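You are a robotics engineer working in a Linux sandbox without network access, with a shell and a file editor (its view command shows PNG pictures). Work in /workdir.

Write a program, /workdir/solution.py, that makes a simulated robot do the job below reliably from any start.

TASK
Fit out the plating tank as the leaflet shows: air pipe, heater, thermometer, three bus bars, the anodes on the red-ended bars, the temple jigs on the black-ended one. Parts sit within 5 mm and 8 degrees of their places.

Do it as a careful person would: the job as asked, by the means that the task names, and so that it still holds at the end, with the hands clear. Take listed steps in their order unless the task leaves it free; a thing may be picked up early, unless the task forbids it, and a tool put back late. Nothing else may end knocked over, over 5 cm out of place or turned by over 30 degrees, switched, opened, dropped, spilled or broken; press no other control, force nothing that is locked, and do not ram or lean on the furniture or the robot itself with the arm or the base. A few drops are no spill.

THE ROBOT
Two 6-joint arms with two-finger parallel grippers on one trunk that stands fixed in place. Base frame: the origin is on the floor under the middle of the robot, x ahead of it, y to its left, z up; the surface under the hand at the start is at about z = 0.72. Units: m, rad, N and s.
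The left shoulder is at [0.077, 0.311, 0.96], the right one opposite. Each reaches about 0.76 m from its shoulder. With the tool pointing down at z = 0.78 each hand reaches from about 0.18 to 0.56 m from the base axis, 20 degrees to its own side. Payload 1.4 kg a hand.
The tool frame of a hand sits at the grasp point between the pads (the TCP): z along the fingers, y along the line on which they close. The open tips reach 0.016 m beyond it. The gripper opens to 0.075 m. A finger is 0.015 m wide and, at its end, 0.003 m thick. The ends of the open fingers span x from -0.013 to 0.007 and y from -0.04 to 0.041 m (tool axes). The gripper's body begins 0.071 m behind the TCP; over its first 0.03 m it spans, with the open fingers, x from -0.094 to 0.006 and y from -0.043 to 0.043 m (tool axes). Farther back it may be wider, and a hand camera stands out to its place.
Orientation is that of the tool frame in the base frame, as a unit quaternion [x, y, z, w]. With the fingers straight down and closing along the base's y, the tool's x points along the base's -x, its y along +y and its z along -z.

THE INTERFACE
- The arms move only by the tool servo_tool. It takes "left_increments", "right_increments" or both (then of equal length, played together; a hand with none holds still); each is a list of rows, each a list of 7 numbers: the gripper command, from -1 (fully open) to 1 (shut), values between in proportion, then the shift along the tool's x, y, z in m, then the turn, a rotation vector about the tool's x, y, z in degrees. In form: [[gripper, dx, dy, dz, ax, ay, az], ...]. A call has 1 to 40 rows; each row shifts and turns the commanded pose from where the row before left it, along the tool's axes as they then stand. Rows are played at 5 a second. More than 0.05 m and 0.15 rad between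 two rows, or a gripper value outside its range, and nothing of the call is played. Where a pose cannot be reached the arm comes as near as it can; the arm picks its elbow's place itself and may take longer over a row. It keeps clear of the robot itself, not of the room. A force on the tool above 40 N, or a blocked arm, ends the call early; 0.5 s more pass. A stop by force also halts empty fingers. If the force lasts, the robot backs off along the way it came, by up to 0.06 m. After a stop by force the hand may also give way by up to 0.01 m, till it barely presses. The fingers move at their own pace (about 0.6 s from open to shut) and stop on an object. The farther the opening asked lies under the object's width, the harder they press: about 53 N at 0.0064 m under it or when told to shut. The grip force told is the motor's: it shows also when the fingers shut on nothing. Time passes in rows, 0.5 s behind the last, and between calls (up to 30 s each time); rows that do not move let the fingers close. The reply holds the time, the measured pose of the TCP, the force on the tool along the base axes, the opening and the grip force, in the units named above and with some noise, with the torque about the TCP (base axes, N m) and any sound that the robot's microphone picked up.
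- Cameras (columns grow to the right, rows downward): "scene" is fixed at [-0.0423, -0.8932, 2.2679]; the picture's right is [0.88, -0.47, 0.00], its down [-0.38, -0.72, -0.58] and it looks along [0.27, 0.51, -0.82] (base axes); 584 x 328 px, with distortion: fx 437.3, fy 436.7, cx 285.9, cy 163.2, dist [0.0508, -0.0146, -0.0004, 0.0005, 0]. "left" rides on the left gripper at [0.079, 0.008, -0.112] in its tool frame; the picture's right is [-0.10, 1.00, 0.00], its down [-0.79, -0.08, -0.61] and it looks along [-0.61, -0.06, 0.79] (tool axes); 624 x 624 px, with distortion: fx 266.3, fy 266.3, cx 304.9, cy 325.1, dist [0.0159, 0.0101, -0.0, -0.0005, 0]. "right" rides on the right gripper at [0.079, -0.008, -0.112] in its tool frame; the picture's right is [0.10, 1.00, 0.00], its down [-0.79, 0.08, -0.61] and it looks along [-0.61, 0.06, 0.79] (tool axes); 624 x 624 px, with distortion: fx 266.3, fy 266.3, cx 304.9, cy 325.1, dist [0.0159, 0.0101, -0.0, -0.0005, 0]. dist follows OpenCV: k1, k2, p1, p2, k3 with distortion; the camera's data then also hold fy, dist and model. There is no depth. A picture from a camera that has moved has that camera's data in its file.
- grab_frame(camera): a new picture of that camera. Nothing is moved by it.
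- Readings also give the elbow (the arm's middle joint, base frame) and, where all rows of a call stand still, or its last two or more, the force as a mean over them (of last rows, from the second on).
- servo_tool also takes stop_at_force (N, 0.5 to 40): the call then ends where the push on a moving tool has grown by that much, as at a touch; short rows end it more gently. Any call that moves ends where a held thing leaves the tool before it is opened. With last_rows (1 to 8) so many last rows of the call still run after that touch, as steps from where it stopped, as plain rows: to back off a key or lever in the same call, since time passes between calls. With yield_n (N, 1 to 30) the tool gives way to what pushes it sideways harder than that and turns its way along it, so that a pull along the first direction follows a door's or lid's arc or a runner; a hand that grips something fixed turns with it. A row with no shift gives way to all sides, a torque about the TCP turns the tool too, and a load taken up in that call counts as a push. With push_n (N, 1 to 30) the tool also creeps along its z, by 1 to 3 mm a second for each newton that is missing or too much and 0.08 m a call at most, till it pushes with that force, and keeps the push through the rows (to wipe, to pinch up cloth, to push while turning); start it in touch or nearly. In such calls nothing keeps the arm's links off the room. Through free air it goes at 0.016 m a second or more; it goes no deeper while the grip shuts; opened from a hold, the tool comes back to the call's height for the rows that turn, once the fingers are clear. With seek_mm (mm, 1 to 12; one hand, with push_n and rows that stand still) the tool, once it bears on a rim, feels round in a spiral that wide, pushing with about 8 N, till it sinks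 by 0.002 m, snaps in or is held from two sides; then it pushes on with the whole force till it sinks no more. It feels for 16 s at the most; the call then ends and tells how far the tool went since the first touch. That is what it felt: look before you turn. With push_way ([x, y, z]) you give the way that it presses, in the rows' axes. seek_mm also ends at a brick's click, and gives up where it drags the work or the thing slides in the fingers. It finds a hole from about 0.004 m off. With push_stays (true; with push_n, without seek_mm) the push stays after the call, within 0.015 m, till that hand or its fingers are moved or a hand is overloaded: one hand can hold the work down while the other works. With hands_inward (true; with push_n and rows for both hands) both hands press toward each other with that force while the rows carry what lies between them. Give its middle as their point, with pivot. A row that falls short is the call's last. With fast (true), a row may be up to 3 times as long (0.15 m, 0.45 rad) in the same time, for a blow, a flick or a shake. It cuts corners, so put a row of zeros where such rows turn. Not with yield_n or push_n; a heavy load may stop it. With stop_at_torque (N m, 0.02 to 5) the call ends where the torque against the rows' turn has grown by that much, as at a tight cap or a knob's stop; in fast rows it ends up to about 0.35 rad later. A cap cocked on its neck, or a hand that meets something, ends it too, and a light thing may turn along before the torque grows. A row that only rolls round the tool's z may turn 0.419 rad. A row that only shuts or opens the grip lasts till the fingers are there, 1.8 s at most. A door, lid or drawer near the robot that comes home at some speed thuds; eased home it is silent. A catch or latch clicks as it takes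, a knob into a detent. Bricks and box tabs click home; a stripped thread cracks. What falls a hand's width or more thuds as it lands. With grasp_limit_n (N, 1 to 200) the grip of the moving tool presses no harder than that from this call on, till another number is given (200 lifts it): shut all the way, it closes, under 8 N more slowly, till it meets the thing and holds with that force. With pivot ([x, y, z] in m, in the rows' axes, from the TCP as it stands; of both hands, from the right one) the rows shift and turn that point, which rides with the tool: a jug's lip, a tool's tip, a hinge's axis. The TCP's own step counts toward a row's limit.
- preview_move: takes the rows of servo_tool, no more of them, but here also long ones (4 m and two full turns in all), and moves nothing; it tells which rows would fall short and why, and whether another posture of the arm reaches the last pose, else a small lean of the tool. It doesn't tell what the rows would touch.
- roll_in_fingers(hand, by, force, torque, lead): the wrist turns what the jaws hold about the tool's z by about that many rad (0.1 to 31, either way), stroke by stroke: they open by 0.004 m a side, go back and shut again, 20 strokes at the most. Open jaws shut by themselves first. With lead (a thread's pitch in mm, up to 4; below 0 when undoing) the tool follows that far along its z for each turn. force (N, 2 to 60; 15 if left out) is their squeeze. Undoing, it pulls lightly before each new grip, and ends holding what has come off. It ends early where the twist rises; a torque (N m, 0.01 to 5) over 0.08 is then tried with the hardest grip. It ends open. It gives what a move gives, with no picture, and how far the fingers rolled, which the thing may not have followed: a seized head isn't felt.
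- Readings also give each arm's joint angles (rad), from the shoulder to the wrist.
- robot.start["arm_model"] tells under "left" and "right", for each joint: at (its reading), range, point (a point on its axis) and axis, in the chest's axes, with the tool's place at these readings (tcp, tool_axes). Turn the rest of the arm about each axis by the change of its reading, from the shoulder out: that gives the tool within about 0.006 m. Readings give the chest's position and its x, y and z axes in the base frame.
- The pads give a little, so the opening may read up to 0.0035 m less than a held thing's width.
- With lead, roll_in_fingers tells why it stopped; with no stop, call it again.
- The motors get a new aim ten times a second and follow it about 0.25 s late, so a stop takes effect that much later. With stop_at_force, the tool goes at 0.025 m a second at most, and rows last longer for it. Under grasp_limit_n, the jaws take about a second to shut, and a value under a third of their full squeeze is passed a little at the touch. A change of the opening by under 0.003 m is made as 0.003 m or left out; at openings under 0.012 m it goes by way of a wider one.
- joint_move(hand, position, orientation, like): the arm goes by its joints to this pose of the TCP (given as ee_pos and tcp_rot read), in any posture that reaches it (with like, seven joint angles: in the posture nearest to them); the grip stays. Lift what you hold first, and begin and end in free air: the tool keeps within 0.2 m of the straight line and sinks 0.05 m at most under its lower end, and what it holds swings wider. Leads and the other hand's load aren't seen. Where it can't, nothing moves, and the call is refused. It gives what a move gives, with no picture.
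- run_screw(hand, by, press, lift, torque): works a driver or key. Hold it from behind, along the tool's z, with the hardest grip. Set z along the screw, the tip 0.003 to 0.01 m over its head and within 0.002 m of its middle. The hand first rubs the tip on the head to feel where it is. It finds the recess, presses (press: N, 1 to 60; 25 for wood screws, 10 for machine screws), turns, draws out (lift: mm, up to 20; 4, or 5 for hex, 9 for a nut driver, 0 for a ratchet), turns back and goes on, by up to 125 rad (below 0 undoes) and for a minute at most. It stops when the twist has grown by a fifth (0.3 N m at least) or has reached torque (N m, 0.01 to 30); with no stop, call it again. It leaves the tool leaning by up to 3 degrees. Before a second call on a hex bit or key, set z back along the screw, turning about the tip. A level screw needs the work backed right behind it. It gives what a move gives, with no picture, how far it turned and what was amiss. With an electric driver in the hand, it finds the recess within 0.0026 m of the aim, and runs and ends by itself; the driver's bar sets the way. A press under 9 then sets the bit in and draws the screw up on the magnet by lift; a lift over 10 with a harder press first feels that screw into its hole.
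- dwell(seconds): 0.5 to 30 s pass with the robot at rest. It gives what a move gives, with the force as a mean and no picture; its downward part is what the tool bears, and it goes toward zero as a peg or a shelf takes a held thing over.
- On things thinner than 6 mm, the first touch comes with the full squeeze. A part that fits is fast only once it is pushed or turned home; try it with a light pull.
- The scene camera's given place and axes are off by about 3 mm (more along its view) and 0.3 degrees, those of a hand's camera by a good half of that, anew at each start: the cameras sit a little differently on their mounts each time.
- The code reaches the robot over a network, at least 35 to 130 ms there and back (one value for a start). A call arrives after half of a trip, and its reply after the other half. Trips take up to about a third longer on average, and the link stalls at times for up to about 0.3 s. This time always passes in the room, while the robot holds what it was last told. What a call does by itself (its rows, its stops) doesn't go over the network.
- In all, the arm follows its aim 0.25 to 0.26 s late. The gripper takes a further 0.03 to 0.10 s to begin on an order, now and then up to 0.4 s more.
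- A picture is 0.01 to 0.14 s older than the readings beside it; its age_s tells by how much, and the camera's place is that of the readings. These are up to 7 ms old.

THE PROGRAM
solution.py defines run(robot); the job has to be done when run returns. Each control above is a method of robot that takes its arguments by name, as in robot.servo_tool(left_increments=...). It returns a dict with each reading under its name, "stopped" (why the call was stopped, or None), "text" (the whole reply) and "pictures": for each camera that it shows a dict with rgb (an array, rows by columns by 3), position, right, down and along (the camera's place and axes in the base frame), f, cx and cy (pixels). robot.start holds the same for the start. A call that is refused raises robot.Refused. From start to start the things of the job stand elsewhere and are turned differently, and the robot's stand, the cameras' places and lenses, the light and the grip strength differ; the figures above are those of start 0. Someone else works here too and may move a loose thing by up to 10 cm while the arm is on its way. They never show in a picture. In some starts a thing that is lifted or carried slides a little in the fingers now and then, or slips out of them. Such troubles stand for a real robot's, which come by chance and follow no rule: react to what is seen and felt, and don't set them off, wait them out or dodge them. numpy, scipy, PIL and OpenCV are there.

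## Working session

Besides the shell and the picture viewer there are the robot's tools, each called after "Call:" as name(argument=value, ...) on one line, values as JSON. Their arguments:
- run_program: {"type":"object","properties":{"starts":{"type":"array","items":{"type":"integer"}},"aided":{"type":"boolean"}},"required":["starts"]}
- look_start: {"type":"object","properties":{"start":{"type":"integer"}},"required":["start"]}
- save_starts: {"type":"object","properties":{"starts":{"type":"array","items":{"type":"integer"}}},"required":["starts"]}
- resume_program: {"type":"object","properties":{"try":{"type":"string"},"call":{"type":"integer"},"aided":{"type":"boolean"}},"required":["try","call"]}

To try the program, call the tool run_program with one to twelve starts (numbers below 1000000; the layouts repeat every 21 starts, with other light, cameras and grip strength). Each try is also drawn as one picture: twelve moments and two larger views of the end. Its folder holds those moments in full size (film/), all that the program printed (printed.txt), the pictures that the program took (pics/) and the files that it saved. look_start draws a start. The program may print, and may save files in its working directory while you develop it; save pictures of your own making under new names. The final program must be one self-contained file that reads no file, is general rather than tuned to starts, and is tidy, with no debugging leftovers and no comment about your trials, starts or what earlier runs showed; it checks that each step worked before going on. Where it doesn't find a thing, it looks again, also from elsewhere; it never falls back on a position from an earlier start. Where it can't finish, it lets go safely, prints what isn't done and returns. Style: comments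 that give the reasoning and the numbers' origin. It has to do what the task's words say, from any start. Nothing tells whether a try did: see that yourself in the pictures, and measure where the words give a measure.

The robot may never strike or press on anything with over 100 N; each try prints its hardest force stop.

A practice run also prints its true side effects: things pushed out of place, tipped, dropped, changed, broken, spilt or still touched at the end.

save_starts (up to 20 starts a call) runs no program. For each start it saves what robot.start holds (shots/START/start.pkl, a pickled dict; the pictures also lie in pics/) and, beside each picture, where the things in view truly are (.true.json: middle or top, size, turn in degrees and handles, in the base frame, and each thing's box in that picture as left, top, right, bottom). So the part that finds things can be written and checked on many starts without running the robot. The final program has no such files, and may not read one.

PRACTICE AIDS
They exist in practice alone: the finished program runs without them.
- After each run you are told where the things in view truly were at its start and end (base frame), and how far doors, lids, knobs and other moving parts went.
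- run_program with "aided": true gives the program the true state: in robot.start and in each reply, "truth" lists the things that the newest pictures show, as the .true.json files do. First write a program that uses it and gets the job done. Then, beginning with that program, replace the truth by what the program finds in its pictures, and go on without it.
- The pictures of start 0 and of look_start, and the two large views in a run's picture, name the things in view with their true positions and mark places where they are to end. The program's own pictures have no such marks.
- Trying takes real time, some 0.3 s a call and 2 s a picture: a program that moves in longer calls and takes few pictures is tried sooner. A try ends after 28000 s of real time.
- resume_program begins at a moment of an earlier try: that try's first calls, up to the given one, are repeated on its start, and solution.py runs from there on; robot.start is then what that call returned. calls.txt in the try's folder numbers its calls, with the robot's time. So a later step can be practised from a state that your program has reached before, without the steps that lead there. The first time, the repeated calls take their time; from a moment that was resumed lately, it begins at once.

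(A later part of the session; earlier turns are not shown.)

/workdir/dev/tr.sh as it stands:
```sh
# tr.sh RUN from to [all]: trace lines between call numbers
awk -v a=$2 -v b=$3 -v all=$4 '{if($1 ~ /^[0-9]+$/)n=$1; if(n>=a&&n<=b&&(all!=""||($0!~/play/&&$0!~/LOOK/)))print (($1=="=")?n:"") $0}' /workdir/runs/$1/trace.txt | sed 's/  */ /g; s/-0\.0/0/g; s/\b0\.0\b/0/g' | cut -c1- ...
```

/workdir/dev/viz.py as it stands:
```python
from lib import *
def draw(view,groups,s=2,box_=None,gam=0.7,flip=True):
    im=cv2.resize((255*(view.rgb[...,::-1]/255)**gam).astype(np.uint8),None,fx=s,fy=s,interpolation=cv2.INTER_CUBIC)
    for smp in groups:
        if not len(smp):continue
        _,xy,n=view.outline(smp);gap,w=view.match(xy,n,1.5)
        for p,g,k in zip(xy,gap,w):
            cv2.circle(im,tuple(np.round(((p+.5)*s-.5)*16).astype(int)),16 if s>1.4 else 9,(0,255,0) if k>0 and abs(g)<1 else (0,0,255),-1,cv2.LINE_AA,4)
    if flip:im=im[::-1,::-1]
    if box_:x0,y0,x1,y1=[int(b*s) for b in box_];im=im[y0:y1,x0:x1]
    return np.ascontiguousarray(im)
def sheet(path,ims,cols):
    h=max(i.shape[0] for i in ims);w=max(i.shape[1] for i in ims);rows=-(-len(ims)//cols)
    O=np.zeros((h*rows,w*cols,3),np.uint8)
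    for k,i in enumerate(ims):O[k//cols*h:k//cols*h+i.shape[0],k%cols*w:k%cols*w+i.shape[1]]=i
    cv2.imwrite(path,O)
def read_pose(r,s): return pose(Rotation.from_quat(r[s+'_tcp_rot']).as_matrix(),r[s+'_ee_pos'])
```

```bash
cd /workdir && cat > dev/show.py <<'E'
import sys,os,cv2,numpy as np
sys.path.insert(0,'dev')
from viz import sheet
run=sys.argv[1];ns=[a for a in sys.argv[2:] if a.isdigit()]
have=sorted(int(f[:4]) for f in os.listdir('runs/%s/look'%run));ims=[]
for n in ns:
    n=max(h for h in have if h<=int(n))
    im=cv2.imread('runs/%s/look/%04d.jpg'%(run,n))
    im=im[170:] if 'full' not in sys.argv else im
    cv2.putText(im,str(n),(5,20),0,.6,(255,255,0),2);ims.append(im)
sheet('v/a.png',ims,3)
E
python3 dev/show.py 018_start12 435 448 42 570 576 761; bash dev/tr.sh 018_start12 456 790 | cut -c1-150
```

```text
456 = bus bar 0.69 seat[2.5 -10.0 50.6][18.1 -0.5 -0.3] sd[0.9 0.2 0.6] grip[0.9 0.4 2.3][0.4 2.5 -0.4] true[1.6 2.1 -0.5] tilt 19
463 = bus bar 0.75 seat[0 -1.6 46.7][20.0 0 -0.1] sd[0.7 0.2 0.5] grip[0.9 0.4 2.4][0.2 2.5 -0.3] true[1.2 1.4 -0.6] tilt 20
471 = bus bar 0.73 seat[0 -1.8 19.5][19.9 -0.1 0.1] sd[0.7 0.2 0.4] grip[0.8 0.4 2.3][0.3 2.5 -0.3] true[1.4 1.5 -0.4] tilt 20
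480 = bus bar 0.74 seat[0.8 -2.1 2.1][19.5 -1.1 0.1] sd[1.2 0.2 0.7] grip[0.1 0.4 2.1][0.5 3.3 -0.4] true[1.7 2.3 -0.1] tilt 20
488 = bus bar 0.81 seat[0.7 1.5 0.2][6.1 0.4 0.1] sd[1.1 0.2 1.2] grip[-3.9 8.2 46.0][15.9 3.1 0.2] true[0.3 2.5 -0.1] tilt 0
493 PICK bus bar right az 180 tilt 25 lean 20
496 = bus bar 0.83 grip[5.1 7.0 88.9][12.8 0.3 -0.2] true[0.3 0 0.4] tilt 0
499 = bus bar 0.78 grip[1.4 2.5 38.7][9.6 -0.6 -0.2] true[0 -0.7 0.9] tilt 0
509 = bus bar 0.76 grip[1.3 -0.5 4.7][7.3 -0.1 -0.1] true[-1.4 -3.5 2.6] tilt 0
515 = bus bar 0.74 grip[-1.8 0.5 -4.5][1.4 0 -0.4] true[1.4 -0.4 0.1] tilt 24
525 = bus bar 0.68 grip[-4.6 0.4 -4.1][0.7 -3.3 -0.5] true[1.0 1.6 -0.7] tilt 25
525 PUT bus bar tank u 0 v 48 lean 20
528 = bus bar 0.68 seat[0.6 -8.0 59.7][19.1 0.7 -0.3] sd[0.8 0.2 0.6] grip[-4.6 0.4 -4.0][0.5 -4.3 -0.4] true[1.4 2.0 -1.2] tilt 20
535 = bus bar 0.70 seat[-1.7 -2.6 49.1][19.3 0 -0.2] sd[0.7 0.2 0.5] grip[-4.4 0.4 -4.0][0.4 -4.4 -0.4] true[1.9 1.9 -0.7] tilt 20
543 = bus bar 0.66 seat[-0.5 -2.1 18.4][19.1 -0.1 -0.3] sd[0.6 0.2 0.4] grip[-4.3 0.4 -4.0][0.4 -4.5 -0.4] true[1.4 1.0 -1.0] tilt 20
552 = bus bar 0.69 seat[-0.3 -1.4 3.6][19.2 -0.5 -0.2] sd[0.5 0.2 0.4] grip[-4.4 0.4 -4.0][0.4 -4.5 -0.4] true[1.8 1.3 -1.2] tilt 20
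560 = bus bar 0.80 seat[-1.1 1.5 -0.6][7.5 0.4 0] sd[0.9 0.2 1.4] grip[-7.4 9.7 39.8][12.4 -4.8 -1.4] true[-0.1 2.0 0.1] tilt 0
567 PICK bus bar right az 180 tilt 28 lean 16
570 = bus bar 0.87 grip[17.3 -25.7 41.6][-11.6 -6.8 0.5] true[-2.6 -5.0 2.9] tilt 0
570 SAY Trying again: the bus bar has been moved.
570 PICK bus bar right az 180 tilt 22 lean 18
573 = bus bar 0.83 grip[17.2 -28.8 40.6][-12.9 -4.7 0] true[-3.6 -7.5 5.2] tilt 0
576 = bus bar 0.81 grip[-5.8 5.3 30.2][7.2 3.1 0] true[-0.5 -0.1 0.1] tilt 0
576 SAY Trying again: the bus bar has been moved.
581 PICK bus bar right az 180 tilt 28 lean 18
584 = bus bar 0.89 grip[-1.8 7.4 90.4][10.2 0.1 0.1] true[0.2 0.6 -0.1] tilt 0
587 = bus bar 0.90 grip[-1.1 5.8 40.4][7.8 0.4 -0.1] true[0.3 0.7 -0.5] tilt 0
589 SAY Trying again: something is in the fingers' way.
589 PICK bus bar right az 180 tilt 31 lean 6
592 = bus bar 0.90 grip[2.3 -4.4 183.8][-0.2 -0.1 -0.5] true[1.3 0.7 -0.1] tilt 0
595 = bus bar 0.85 grip[1.7 -3.6 38.1][-0.5 0 -0.4] true[1.2 0.7 -0.1] tilt 0
605 = bus bar 0.80 grip[-2.6 0.3 0.4][4.4 0.3 -0.1] true[1.5 2.1 0.2] tilt 0
613 = bus bar 0.83 grip[1.4 0.3 -0.6][-1.0 0.3 0] true[1.6 0.5 -0.4] tilt 3
621 = bus bar 0.78 grip[1.6 0.3 0.3][-0.6 -0.2 0] true[1.3 0.7 -1.3] tilt 4
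621 PUT bus bar tank u 0 v 0 lean 6
624 = bus bar 0.73 seat[1.4 -2.4 59.6][6.1 -0.5 0.1] sd[0.6 0.2 0.4] grip[1.4 0.3 0.5][-0.6 0.1 0] true[0.7 0.4 -0.6] tilt 6
631 = bus bar 0.75 seat[0.8 0.2 46.8][6.1 -0.6 0] sd[0.5 0.2 0.4] grip[1.3 0.3 0.6][-0.6 0.2 -0.1] true[1.1 0.9 -0.8] tilt 6
639 = bus bar 0.77 seat[-0.4 -0.6 19.1][5.2 -1.2 0.2] sd[0.9 0.2 0.5] grip[0.1 0.4 0.5][-0.1 1.0 -0.3] true[0.8 1.7 -0.1] tilt 5
649 = bus bar 0.80 seat[-4.4 -1.1 7.5][5.3 -2.7 -0.3] sd[0.9 0.2 0.5] grip[0.3 0.4 0.4][0.2 4.4 -0.4] true[1.3 1.7 -0.4] tilt 6
655 SAY Trying again: the bus bar is held up on its way in.
655 PUT bus bar tank u 0 v 0 lean 4
658 = bus bar 0.71 seat[2.8 -6.6 53.4][2.7 -1.2 -0.2] sd[0.7 0.2 0.4] grip[0.2 0.4 0.5][0.3 4.5 -0.4] true[1.0 1.8 -0.4] tilt 3
665 = bus bar 0.70 seat[0.2 -0.9 44.3][4.0 0.2 0.1] sd[0.6 0.2 0.3] grip[0.1 0.4 0.5][0.4 4.5 -0.4] true[1.2 2.3 -0.3] tilt 5
673 = bus bar 0.72 seat[-0.6 0.2 18.5][4.3 0.2 0.3] sd[0.5 0.1 0.3] grip[-0.1 0.4 0.4][0.4 4.5 -0.3] true[1.0 1.5 -0.5] tilt 5
682 = bus bar 0.82 seat[-0.2 -0.6 2.2][4.6 0 0.2] sd[0.9 0.2 0.5] grip[-0.3 0.3 0.2][0.2 4.8 -0.3] true[1.8 1.9 -0.2] tilt 5
690 = bus bar 0.89 seat[-1.9 0.2 0.1][0.7 0 0.1] sd[0.5 0.2 0.3] grip[-1.0 0 37.0][5.0 6.1 0.3] true[0.9 0.1 -0.1] tilt 0
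695 PICK bus bar right az 180 tilt 25 lean 0
698 = bus bar 0.90 grip[1.3 -2.9 185.2][-0.2 0 -0.3] true[1.6 0.7 -0.2] tilt 0
701 = bus bar 0.88 grip[-0.1 -1.7 38.1][1.5 0.1 -0.3] true[1.9 1.2 -1.1] tilt 0
711 = bus bar 0.83 grip[0.5 0 1.0][3.4 0.4 -0.2] true[2.4 0.4 0.2] tilt 0
719 = bus bar 0.77 grip[0 0.4 -0.2][-0.9 0 0] true[1.9 0.3 -0.4] tilt 4
727 = bus bar 0.82 grip[-0.1 0.4 -0.3][-0.6 0.1 0] true[0.8 -0.9 0.4] tilt 4
727 PUT bus bar tank u 0 v -48 lean 0
730 = bus bar 0.69 seat[3.6 -0.7 59.1][0 -0.4 -0.1] sd[0.7 0.2 0.5] grip[-0.1 0.3 -0.1][-0.6 0.2 0] true[0.6 -0.2 0] tilt 1
737 = bus bar 0.72 seat[0.3 1.1 46.1][0.6 -0.2 0.2] sd[0.6 0.2 0.4] grip[-0.3 0.3 -0.2][-0.7 0.3 0] true[0.7 0.5 -0.1] tilt 1
745 = bus bar 0.76 seat[0.7 0.4 16.4][-0.3 -1.7 0.5] sd[1.0 0.2 0.7] grip[-1.8 0.4 -0.2][-0.2 1.6 -0.2] true[1.3 2.0 -0.3] tilt 1
755 = bus bar 0.78 seat[-3.0 -0.9 5.6][-0.5 -2.9 -0.5] sd[1.1 0.2 0.6] grip[-2.2 0.4 -0.7][-0.1 5.3 -0.2] true[0.6 2.2 -0.5] tilt 2
761 SAY Trying again: the bus bar is held up on its way in.
761 PUT bus bar tank u 0 v -48 lean 0
764 = bus bar 0.75 seat[2.3 -2.2 54.2][-0.5 -0.6 0] sd[0.8 0.2 0.5] grip[-2.1 0.4 -0.6][0 5.3 -0.2] true[1.0 1.6 -0.2] tilt 0
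771 = bus bar 0.77 seat[-0.9 1.1 47.1][0.3 0.3 0.1] sd[0.7 0.2 0.4] grip[-2.1 0.4 -0.6][0 5.3 -0.2] true[0.7 1.4 -0.1] tilt 1
779 = bus bar 0.73 seat[-0.9 0.7 17.4][0 0.2 0.1] sd[0.6 0.1 0.3] grip[-2.2 0.4 -0.6][-0.1 5.3 -0.2] true[1.0 1.4 -0.3] tilt 1
788 = bus bar 0.80 seat[-0.9 0 0.8][0.2 -0.5 0.1] sd[1.1 0.2 0.6] grip[-2.0 0.4 -0.7][-0.4 5.9 -0.1] true[0.7 1.4 -0.7] tilt 0
```

View /workdir/v/a.png

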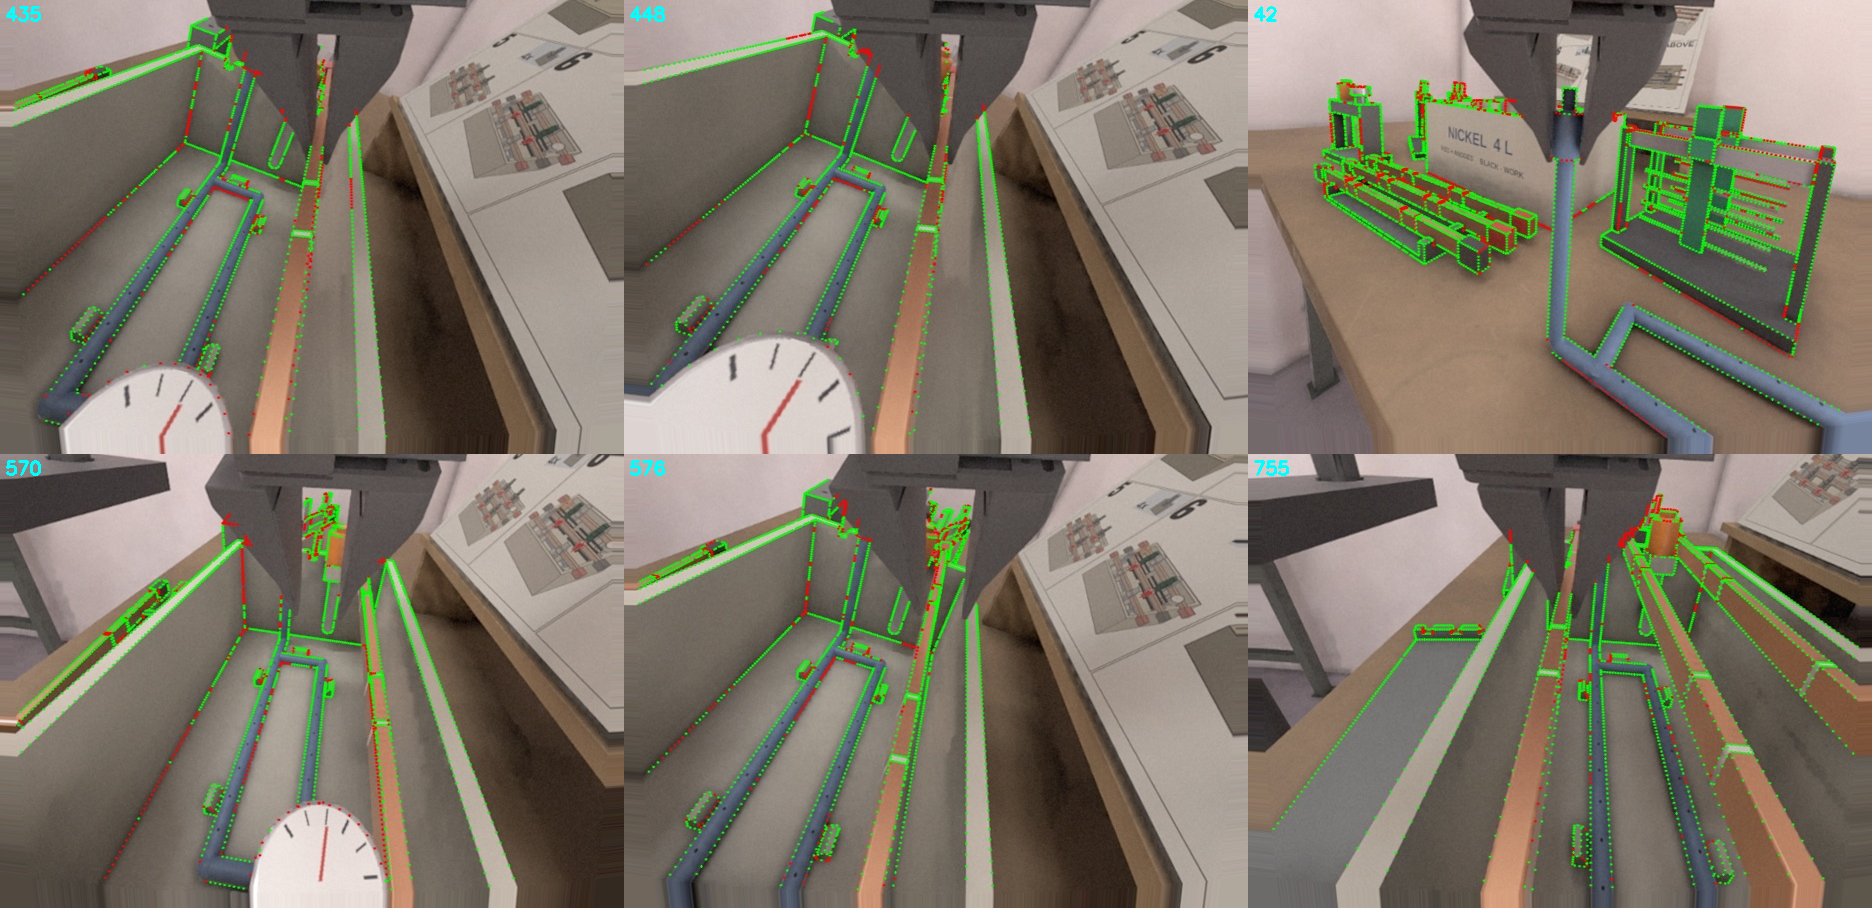

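```bash
cd /workdir && wc -l src/*.py dev/*.py && cat dev/build.sh && cat src/10_geometry.py src/20_models.py src/25_kinds.py
```

```text
   221 src/10_geometry.py
   126 src/20_models.py
    53 src/25_kinds.py
   227 src/30_vision.py
    72 src/40_linkage.py
   172 src/50_belief.py
   161 src/55_arm.py
   281 src/60_scene.py
    93 src/70_planner.py
   316 src/80_job.py
    70 dev/ba.py
     4 dev/ed.py
    39 dev/explore1.py
    72 dev/explore2.py
    37 dev/explore3.py
    10 dev/j2.py
    18 dev/joints.py
    29 dev/jt.py
    43 dev/kin.py
    17 dev/layouts.py
  1740 dev/lib.py
     7 dev/listing.py
    13 dev/listing2.py
    69 dev/models.py
    15 dev/rec.py
    23 dev/replay.py
    11 dev/show.py
    13 dev/t1.py
    11 dev/t10.py
    21 dev/t11.py
    23 dev/t12.py
    34 dev/t13.py
     6 dev/t14.py
     7 dev/t15.py
     6 dev/t16.py
    35 dev/t17.py
    34 dev/t18.py
    40 dev/t19.py
    15 dev/t2.py
    42 dev/t20.py
    42 dev/t21.py
    28 dev/t22.py
    25 dev/t23.py
    10 dev/t24.py
     9 dev/t25.py
    13 dev/t26.py
    15 dev/t27.py
    22 dev/t28.py
    14 dev/t3.py
    14 dev/t30.py
    32 dev/t4.py
     7 dev/t5.py
    20 dev/t6.py
    39 dev/t7.py
    15 dev/t8.py
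    33 dev/t9.py
    12 dev/truth.py
     5 dev/txt.py
    17 dev/viz.py
    29 dev/x_id.py
    24 dev/x_id2.py
    40 dev/x_id3.py
    20 dev/x_joint.py
    45 dev/x_joint2.py
     4 dev/x_run.py
    10 dev/x_survey.py
    69 dev/x_trace.py
    15 dev/zoom.py
  4854 total
cd /workdir; python3 - "$@" <<'P'
import glob,sys
parts=[open(f).read().strip('\n') for f in sorted(glob.glob('src/*.py'))]
open('dev/lib.py','w').write('\n\n\n'.join(parts)+'\n')
extra=[open(f).read() for f in sys.argv[1:] if f!='final']
if sys.argv[1:]: open('solution.py','w').write('\n\n\n'.join(parts+extra)+'\n')
P
import collections
import contextlib
import functools
import itertools

import cv2
import numpy as np
from scipy.linalg import block_diag
from scipy.spatial import ConvexHull, cKDTree
from scipy.spatial.transform import Rotation

MM = 1e-3
TABLE = 0.72


# ---------------------------------------------------------------- rigid poses

def pose(R=np.eye(3), p=(0, 0, 0)):
    M = np.eye(4)
    M[:3, :3], M[:3, 3] = R, p
    return M


def shift(x=0.0, y=0.0, z=0.0):
    """A pure shift, in millimetres."""
    return pose(p=np.array([x, y, z]) * MM)


def rot(vector):
    return cv2.Rodrigues(np.asarray(vector, float))[0]


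def rotvec(R):
    return Rotation.from_matrix(R[:3, :3]).as_rotvec()


def turn(axis, degrees):
    """A pure turn about 'x', 'y' or 'z'."""
    return pose(rot(np.eye(3)["xyz".index(axis)] * np.radians(degrees)))


def inv(M):
    return pose(M[:3, :3].T, -M[:3, :3].T @ M[:3, 3])


def apply(M, points):
    return np.asarray(points) @ M[:3, :3].T + M[:3, 3]


def unit(v):
    return v / np.maximum(np.linalg.norm(v, axis=-1, keepdims=True), 1e-12)


def screw(x):
    """The pose reached by the small motion x = (shift, turn); for one motion or many."""
    v, w = x[..., :3], x[..., 3:]
    M = np.zeros(x.shape[:-1] + (4, 4))
    M[..., :3, :3], M[..., 3, 3] = Rotation.from_rotvec(w).as_matrix(), 1
    M[..., :3, 3] = v + np.cross(w, v / 2 + np.cross(w, v) / 6)
    return M


def adjoint(M):
    """The matrix that takes a small motion from M's own frame to the frame outside."""
    A = np.kron(np.eye(2), M[:3, :3])
    A[:3, 3:] = np.cross(M[:3, 3], M[:3, :3].T).T
    return A


def between(A, B, share):
    """The pose that share of the straight way from A to B."""
    D = inv(A) @ B
    return A @ pose(rot(share * rotvec(D)), share * D[:3, 3])


def slack(x, y, z, about_x, about_y, about_z):
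    """Standard deviations of a pose, given in mm and degrees."""
    return np.r_[np.array([x, y, z]) * MM, np.radians([about_x, about_y, about_z])]


def angle_between(A, B):
    return np.degrees(np.linalg.norm(rotvec(A[:3, :3].T @ B[:3, :3])))


def distance(A, B):
    return np.linalg.norm(A[:3, 3] - B[:3, 3])


def yaw_of(M):
    return np.degrees(np.arctan2(M[1, 0], M[0, 0]))


def on_table(x, y, yaw):
    return pose(p=(x, y, TABLE)) @ turn("z", yaw)


# --------------------------------------------------------------------- shapes

class Solid:
    """The convex hull of some points (mm), with sample points along its edges.

    A sample is (point, tangent, radius, two face normals). Its radius is zero on a
    crease; on a cylinder it is the signed way from the axis out to the outline."""

    def __init__(self, points, creases=True):
        self.corners = np.array(points, float) * MM
        planes = ConvexHull(self.corners).equations
        first = [i for i, p in enumerate(planes) if (planes[:i, :3] @ p[:3] < 1 - 1e-7).all()]
        self.planes = planes[first]
        self.samples = []
        if creases:
            on = np.abs(self.corners @ self.planes[:, :3].T + self.planes[:, 3]) < 1e-7
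            for i, j in itertools.combinations(range(len(on)), 2):
                faces = self.planes[on[i] & on[j], :3]
                if len(faces) == 2:
                    self.samples += line(points[i], points[j], 0, *faces)


def line(a, b, radius=0, n1=(0, 0, 0), n2=(0, 0, 0), step=2.5):
    a, b = np.array(a, float), np.array(b, float)
    count = max(1, int(np.linalg.norm(b - a) / step + 0.37))
    return [np.r_[(a + (b - a) * (k + 0.5) / count) * MM, unit(b - a), radius * MM, n1, n2]
            for k in range(count)]


def spokes(axis, count):
    e1 = unit(np.cross(axis, np.eye(3)[np.argmin(np.abs(axis) + [0, 0.01, 0.02])]))
    t = np.arange(count)[:, None] * 2 * np.pi / count
    return np.cos(t) * e1 + np.sin(t) * np.cross(axis, e1)


def circle(centre, radius, axis=(0, 0, 1)):
    return [np.r_[(np.array(centre) + radius * e) * MM, np.cross(axis, e), np.zeros(7)]
            for e in spokes(np.array(axis, float), max(10, int(2.6 * radius + 0.37)))]


def ball(centre, radius):
    """Outline samples of a sphere: from any side, some of them make up its lower half."""
    return [np.r_[np.array(centre) * MM, unit(e + [0, 0, rise]), radius * MM, np.zeros(6)]
            for rise in (-0.8, 0, 0.8) for e in spokes(np.array([0, 0, 1.0]), 6)]


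def box(x, y, z, creases=True):
    return Solid(list(itertools.product(x, y, z)), creases)


def prism(x, outline, creases=True):
    """An outline in (y, z), drawn out from x[0] to x[1]."""
    return Solid([(a, y, z) for a in x for y, z in outline], creases)


def rod(a, b, radius, rims=""):
    a, b = np.array(a, float), np.array(b, float)
    axis = unit(b - a)
    solid = Solid([end + radius * e for end in (a, b) for e in spokes(axis, 10)], False)
    solid.samples = line(a, b, radius) + line(a, b, -radius)
    if "a" in rims:
        solid.samples += circle(a, radius, -axis)
    if "b" in rims:
        solid.samples += circle(b, radius, axis)
    return solid


class Shape:
    """A union of solids, plus marks: edge samples that belong to no solid."""

    def __init__(self, solids, marks=()):
        self.solids = solids
        self.planes = np.tile([0, 0, 1.0, -1e3], (len(solids), 12, 1))
        for row, solid in zip(self.planes, solids):
            row[:len(solid.planes)] = solid.planes
        self.centres = np.array([s.corners.mean(0) for s in solids])
        self.radii = np.array([np.linalg.norm(s.corners - c, axis=1).max()
                               for s, c in zip(solids, self.centres)])
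        self.corners = np.vstack([s.corners for s in solids])
        samples = np.array([x for s in solids for x in s.samples] + list(marks)).reshape(-1, 13)
        # A seam between two flush solids is no edge. Of the four quadrants round
        # a true edge, one (convex) or three (concave) are filled.
        p, n1, n2 = samples[:, :3], samples[:, 7:10], samples[:, 10:]
        a, b = unit(n1 - n2), unit(n1 + n2)
        side1 = unit(n1 - n2 * (n1 * n2).sum(1, keepdims=True)) - 0.3 * n2
        side2 = unit(n2 - n1 * (n1 * n2).sum(1, keepdims=True)) - 0.3 * n1
        filled = sum((self.depth(p + 0.2 * MM * d) < 0).astype(int) for d in (side1, side2, b))
        self.samples = samples[(filled % 2 == 0) | ~a.any(1), :7]
        self.probes = np.vstack([samples[::2, [0, 1, 2, 6]], np.c_[self.corners, 0 * self.corners[:, 0]]])
        self.low, self.high = self.corners.min(0), self.corners.max(0)
        self.centre, self.size = (self.low + self.high) / 2, np.linalg.norm(self.high - self.low) / 2

    def depth(self, points):
        """A lower bound of each point's distance from the shape; below zero inside."""
        planes = self.planes.transpose(1, 0, 2).reshape(-1, 4)
        d = planes[:, :3] @ points.T + planes[:, 3:]
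        return d.reshape(12, len(self.solids), len(points)).max(0).min(0)

    def hides(self, eye, points, grow=-0.25 * MM):
        """Which of the points this shape hides from the eye (all in its own frame)."""
        rays, to = points - eye, self.centres - eye
        t = np.clip(rays @ to.T / (rays * rays).sum(1, keepdims=True), 0, 1)
        miss = (to * to).sum(1) - 2 * t * (rays @ to.T) + t * t * (rays * rays).sum(1, keepdims=True)
        i, s = np.nonzero(miss < (self.radii + abs(grow)) ** 2)
        slope = np.einsum("nfk,nk->nf", self.planes[s, :, :3], rays[i])
        t = -(self.planes[..., :3] @ eye + self.planes[..., 3] - grow)[s] / np.where(slope == 0, 1e-12, slope)
        enter = np.where(slope < 0, t, 0).max(1)
        leave = np.where(slope >= 0, t, 1).min(1)
        hidden = np.zeros(len(points), bool)
        hidden[i[np.maximum(enter, 0) < np.minimum(leave, 1)]] = True
        return hidden


def clearance(these, those, enough=20 * MM):
    """The narrowest gap between two lists of (shape, pose), counted up to enough."""
    least = enough
    for (a, A), (b, B) in itertools.product(these, those):
        if np.linalg.norm(apply(A, a.centre) - apply(B, b.centre)) > a.size + b.size + least:
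            continue
        for probe, solid, M in ((a, b, inv(B) @ A), (b, a, inv(A) @ B)):
            points, radius = apply(M, probe.probes[:, :3]), np.abs(probe.probes[:, 3])
            near = np.maximum(solid.low - points, points - solid.high).max(1) < least + radius
            if near.any():
                least = min(least, (solid.depth(points[near]) - radius[near]).min())
    return least
# --------------------------------------------------------- models of the things
#
# All sizes are in mm. They were measured by fitting these very models to hand-camera
# pictures from many sides, and are good to about 0.3 mm. In every thing's own frame x
# runs along its long side to the robot's right, y away from the robot and z up.

def both(low, high):
    """A range and its mirror image."""
    return (low, high), (-low, -high)


def tank_shape():
    """Walls with three chamfered notches at each end, two sockets, six studs on the floor."""
    solids, marks = [box((-125, 125), (-75, 75), (0, 7.8))], []
    for s in (-1, 1):
        end = (s * 125, s * 133)
        solids += [box((-125, 125), (s * 75, s * 83), (0, 118)), box(end, (-83, 83), (0, 110)),
                   box((s * 99, s * 125), (15, 36.8), (102, 118))]
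        for t in (-1, 1):
            for outline in ([(3.6, 110), (3.6, 116), (5.6, 118), (42.4, 118), (44.4, 116), (44.4, 110)],
                            [(51.6, 110), (51.6, 116), (53.6, 118), (83, 118), (83, 110)]):
                solids.append(prism(end, [(t * y, z) for y, z in outline]))
        marks += circle((s * 111, 26, 118), 6.7 if s < 0 else 3.4)
        stud = [(0, 7.8), (0, 12.8), (3.5, 17.7), (7, 17.7), (7, 7.8)]
        solids += [prism((x - 6, x + 6), [(s * (30.3 + a), z) for a, z in stud]) for x in (-50, 50)]
        solids.append(Solid([(s * (86.2 + a), y, z) for y in (-8, 8) for a, z in stud]))
    return Shape(solids, marks)


def stand_shape(half_length):
    """Two rails, as thick as a bus bar, on four posts."""
    post = half_length - 7.5
    solids = [box((-half_length, half_length), (-59.7, 59.7), (0, 11.5))]
    for y in (-35, 35):
        solids.append(box((-post, post), (y - 3, y + 3), (102.4, 117.5)))
        solids += [box(x, (y - 7.7, y + 7.7), (11.5, 119.7)) for x in both(post, half_length - 0.2)]
    return Shape(solids)


def holder_shape():
    solids = [box((-54.8, 54.8), (-29.8, 29.8), (0, 11.6)), box((-47.3, 47.3), (-15.8, 15.8), (82.1, 103.7))]
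    return Shape(solids + [box(x, (-15.8, 15.8), (11.6, 103.7)) for x in both(47.3, 54.8)])


def rest_shape():
    solids = [box((-104, 104), (-43.7, 43.7), (0, 4.6))]
    for x in both(96, 104):
        solids.append(box(x, (-43.7, 43.7), (4.6, 12.3)))
        solids += [box(x, y, (12.3, 17.9)) for y in both(5.4, 24.6) + both(35.4, 43.7)]
    return Shape(solids)


def hook(strap):
    """Tab, bridge, strap and chamfered lip. The origin is where the bridge rests on a bar."""
    x = (-8.9, 8.9)
    return [box(x, (-2.8, 2.8), (3, 27.8)), box(x, (-6.9, 6.9), (0, 3)), box(x, (4, 6.9), (-strap, 0)),
            prism(x, [(-4, 0), (-6.9, 0), (-6.9, -13.8), (-4, -8.8)])]


def upright(low, high, radius, rims="", x=0, y=0):
    return rod((x, y, low), (x, y, high), radius, rims)


def pipe_shape():
    """A flat loop, its origin under the middle, and a riser with a collar."""
    runs = [(-80, 24, 80, 24), (-108, -24, 80, -24), (-80, -24, -80, 24), (80, -24, 80, 24)]
    riser = [(5.1, 118.8, 4.9, ""), (118.8, 142, 7.9, "ab"), (142, 154.3, 3.5, "b")]
    return Shape([rod((a, b, 5.1), (c, d, 5.1), 4.9) for a, b, c, d in runs]
                 + [upright(*piece, x=-108, y=-24) for piece in riser])


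def bar_shape(hook_place=None):
    """A flat bar with end caps. Two white rings, 25 mm apart, mark each hook's place."""
    solids = [box((-136, 136), (-2.9, 2.9), (-7.7, 7.7))]
    solids += [box(x, (-5.6, 5.6), (-9.3, 9.3)) for x in both(136, 159.3)]
    ring, marks = [(-3.1, -7.7), (-3.1, 7.9), (3.1, 7.9), (3.1, -7.7)], []
    for s, edge in itertools.product((-1, 1), (-13.5, -11.5, 11.5, 13.5) if hook_place else ()):
        for a, b, step in zip(ring, ring[1:], (4, 1, 4)):
            marks += line((s * hook_place + edge, *a), (s * hook_place + edge, *b), step=step)
    return Shape(solids, marks)


def finger_shape(s):
    """A wedge with a straight edge on the camera's side, and its slide; the pad is at y = 0."""
    tip, middle, root = ([(x, s * y, z) for x in (back, 6) for y in (0, thick)]
                         for z, back, thick in ((16, -5, 2.5), (-30, -33, 12), (-62, -62, 23)))
    return Shape([Solid(tip + middle), Solid(middle + root),
                  box((-92, 8), (-s * 35, s * 23), (-74, -66)), box((-92, 8), (0, s * 23), (-66, -61))])


TANK = tank_shape()
ANODE_STAND = stand_shape(82)
JIG_STAND = stand_shape(74)
HOLDER = holder_shape()
BAR_REST = rest_shape()
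PIPE = pipe_shape()
HEATER = Shape([upright(0, 29.6, 11.9, "ab"), upright(29.6, 36, 6.9, "b"), upright(-80, 0, 5.8)],
               ball((0, 0, -80), 5.8))
THERMOMETER = Shape([upright(0, 14, 7.8, "a"), upright(14, 27.8, 13.3, "ab"), upright(-83.3, 0, 2.7)],
                    ball((0, 0, -83.3), 2.7))
BAR, RED_BAR, BLACK_BAR = bar_shape(), bar_shape(50), bar_shape(60)
ANODE = Shape(hook(46) + [box((-24.8, 24.8), (6.9, 11.6), (-93.7, -22.1))])
JIG = Shape(hook(93.6) + [rod((-52, 8.1, z), (52, 8.1, z), 1.1) for z in -38.4 - 16 * np.arange(4)])

# The hand, in the tool frame: fingers, body with motor and wrist, camera on its stick.
FINGERS = finger_shape(1), finger_shape(-1)
PALM = Shape([box((-94, 9), (-44, 44), (-90, -71)), rod((-44, 0, -90), (-44, 0, -200), 31)])
CAMERA = Shape([rod((-15, 0, -125), (79, 0, -118), 12), box((66, 99), (-21, 21), (-135, -104))])
LIMB = Shape([rod((-20, 0, 0), (280, 0, 0), 38)])  # upper arm or forearm

# The furniture, in the base frame: the table, the leaflet on its bench at the back, and
# the shelf that carries the robot's arms.
FURNITURE = Shape([box((280, 950), (-750, 600), (680, 720)), box((685, 950), (-320, 180), (720, 845)),
                   Solid([(x, y, z) for y in (-290, 150) for x, z in ((690, 840), (950, 840), (885, 1110))]),
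                   box((-50, 165), (-430, 430), (850, 895))])


def hand_shapes(tool, opening):
    return [(PALM, tool), (FINGERS[0], tool @ shift(y=opening / 2)), (FINGERS[1], tool @ shift(y=-opening / 2))]


def hand_at(point, azimuth, tilt):
    """The tool at a point (mm), its fingers leaning from straight down toward the azimuth.

    The fingers close level, and the camera is on the side that they point away from."""
    return shift(*point) @ turn("z", azimuth) @ turn("y", 180 - tilt)
# ------------------------------------------------- how each part is handled

class Kind:
    """Lengths are in mm, in the part's own frame.

    The pads close on width at point, from one of the azimuths. way_out leads from the
    seat up into free air and way_in back down. Their rows are (u, v, height, step): a
    place to stop at and the length of the steps that lead there. u counts away from the
    fixture's middle. tips are the points that have to be right on the way. Let go, the
    part tilts by hang and has so much play in its seat. Where the reach is short, it may
    lean toward the robot by one of the leans, about a point pivots[n] below it at stop n.
    Where room is short, the pads may tip it toward the robot by one of the skews as they close."""

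    def __init__(self, point, width, azimuths, way_out, way_in, tips, play, hang=0, leans=(0,), pivots=(), skews=(0,)):
        self.width, self.opening = width, width + 16
        self.way_out, self.way_in, self.tips = way_out, way_in, np.array(tips) * MM
        self.play, self.hang, self.leans, self.pivots, self.skews = play, hang, leans, pivots, skews
        self.grips = np.array([hand_at(point, azimuth, tilt) for azimuth in azimuths for tilt in range(10, 58, 3)])


def straight(*stops):
    return [(0, 0, height, step) for height, step in stops]


def rod_kind(width):
    """Heater and thermometer reach 86 mm into holes with under a millimetre to spare."""
    return Kind((0, 0, 21), width, range(0, 360, 10), straight((0, 0), (9, 3), (96, 8)),
                straight((108, 3), (93, 3), (76, 2.5), (0, 8)), [(0, 0, -85)], slack(0.5, 0.5, 0.3, 1, 1, 0.1))


def hook_kind(way_down, tip, hang, inward=0, **leaning):
    """A hook passes its bar a little behind its seat, so that strap and plate clear it,
    and is drawn in before its lip, which is 14 mm long, gets there."""
    return Kind((0, 0, 21.5), 17.8, (90,), [(0, 0, 0, 0), (0, 0, 16, 4), (-inward, 3, 26, 5), (-inward, 3, 106, 12)],
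                [(-inward, *stop) for stop in way_down] + [(0, 0.5, 22, 5), (0, 0, 0, 3)],
                [tip], slack(2, 0.6, 0.3, 1, 0.3, 1), hang, **leaning)


KINDS = {
    "air pipe": Kind((-108, -24, 130), 15.8, range(0, 360, 10), straight((0, 0), (25, 8)),
                     straight((125, 4), (60, 12), (20, 8), (0, 3)), [(-80, -24, 0), (80, 24, 0)],
                     slack(1.2, 1.2, 0.3, 0.7, 0.3, 0.8)),
    "heater": rod_kind(23.8),
    "thermometer": rod_kind(26.6),
    # The far bar lies beyond the reach of an upright hand. Leaning, it still finds its
    # notches by their chamfers, and it rights itself when let go.
    "bus bar": Kind((0, 0, 6), 5.8, (0, 180), straight((0, 0), (12, 4), (45, 12)),
                    straight((45, 3), (17, 5), (0, 3)), [(-129, 0, -8), (129, 0, -8)],
                    slack(2, 0.7, 0.3, 1.5, 0.1, 0.3), leans=range(0, 35, 2), pivots=(5, 5, 5), skews=(0, 6, 12)),
    "anode": hook_kind([(3.5, 110, 4), (3.5, 42, 10)], (0, 0, -10), -3.7, leans=(0, 4, 8, 12), pivots=(110,)),
    # A jig's wires would graze the heater's head or the dial: it comes down 10 mm farther in.
    "jig": hook_kind([(2, 114, 3), (2, 102, 3), (2, 86, 3), (1.5, 44, 10)], (0, 5, -50), -1.5, inward=10),
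}
```

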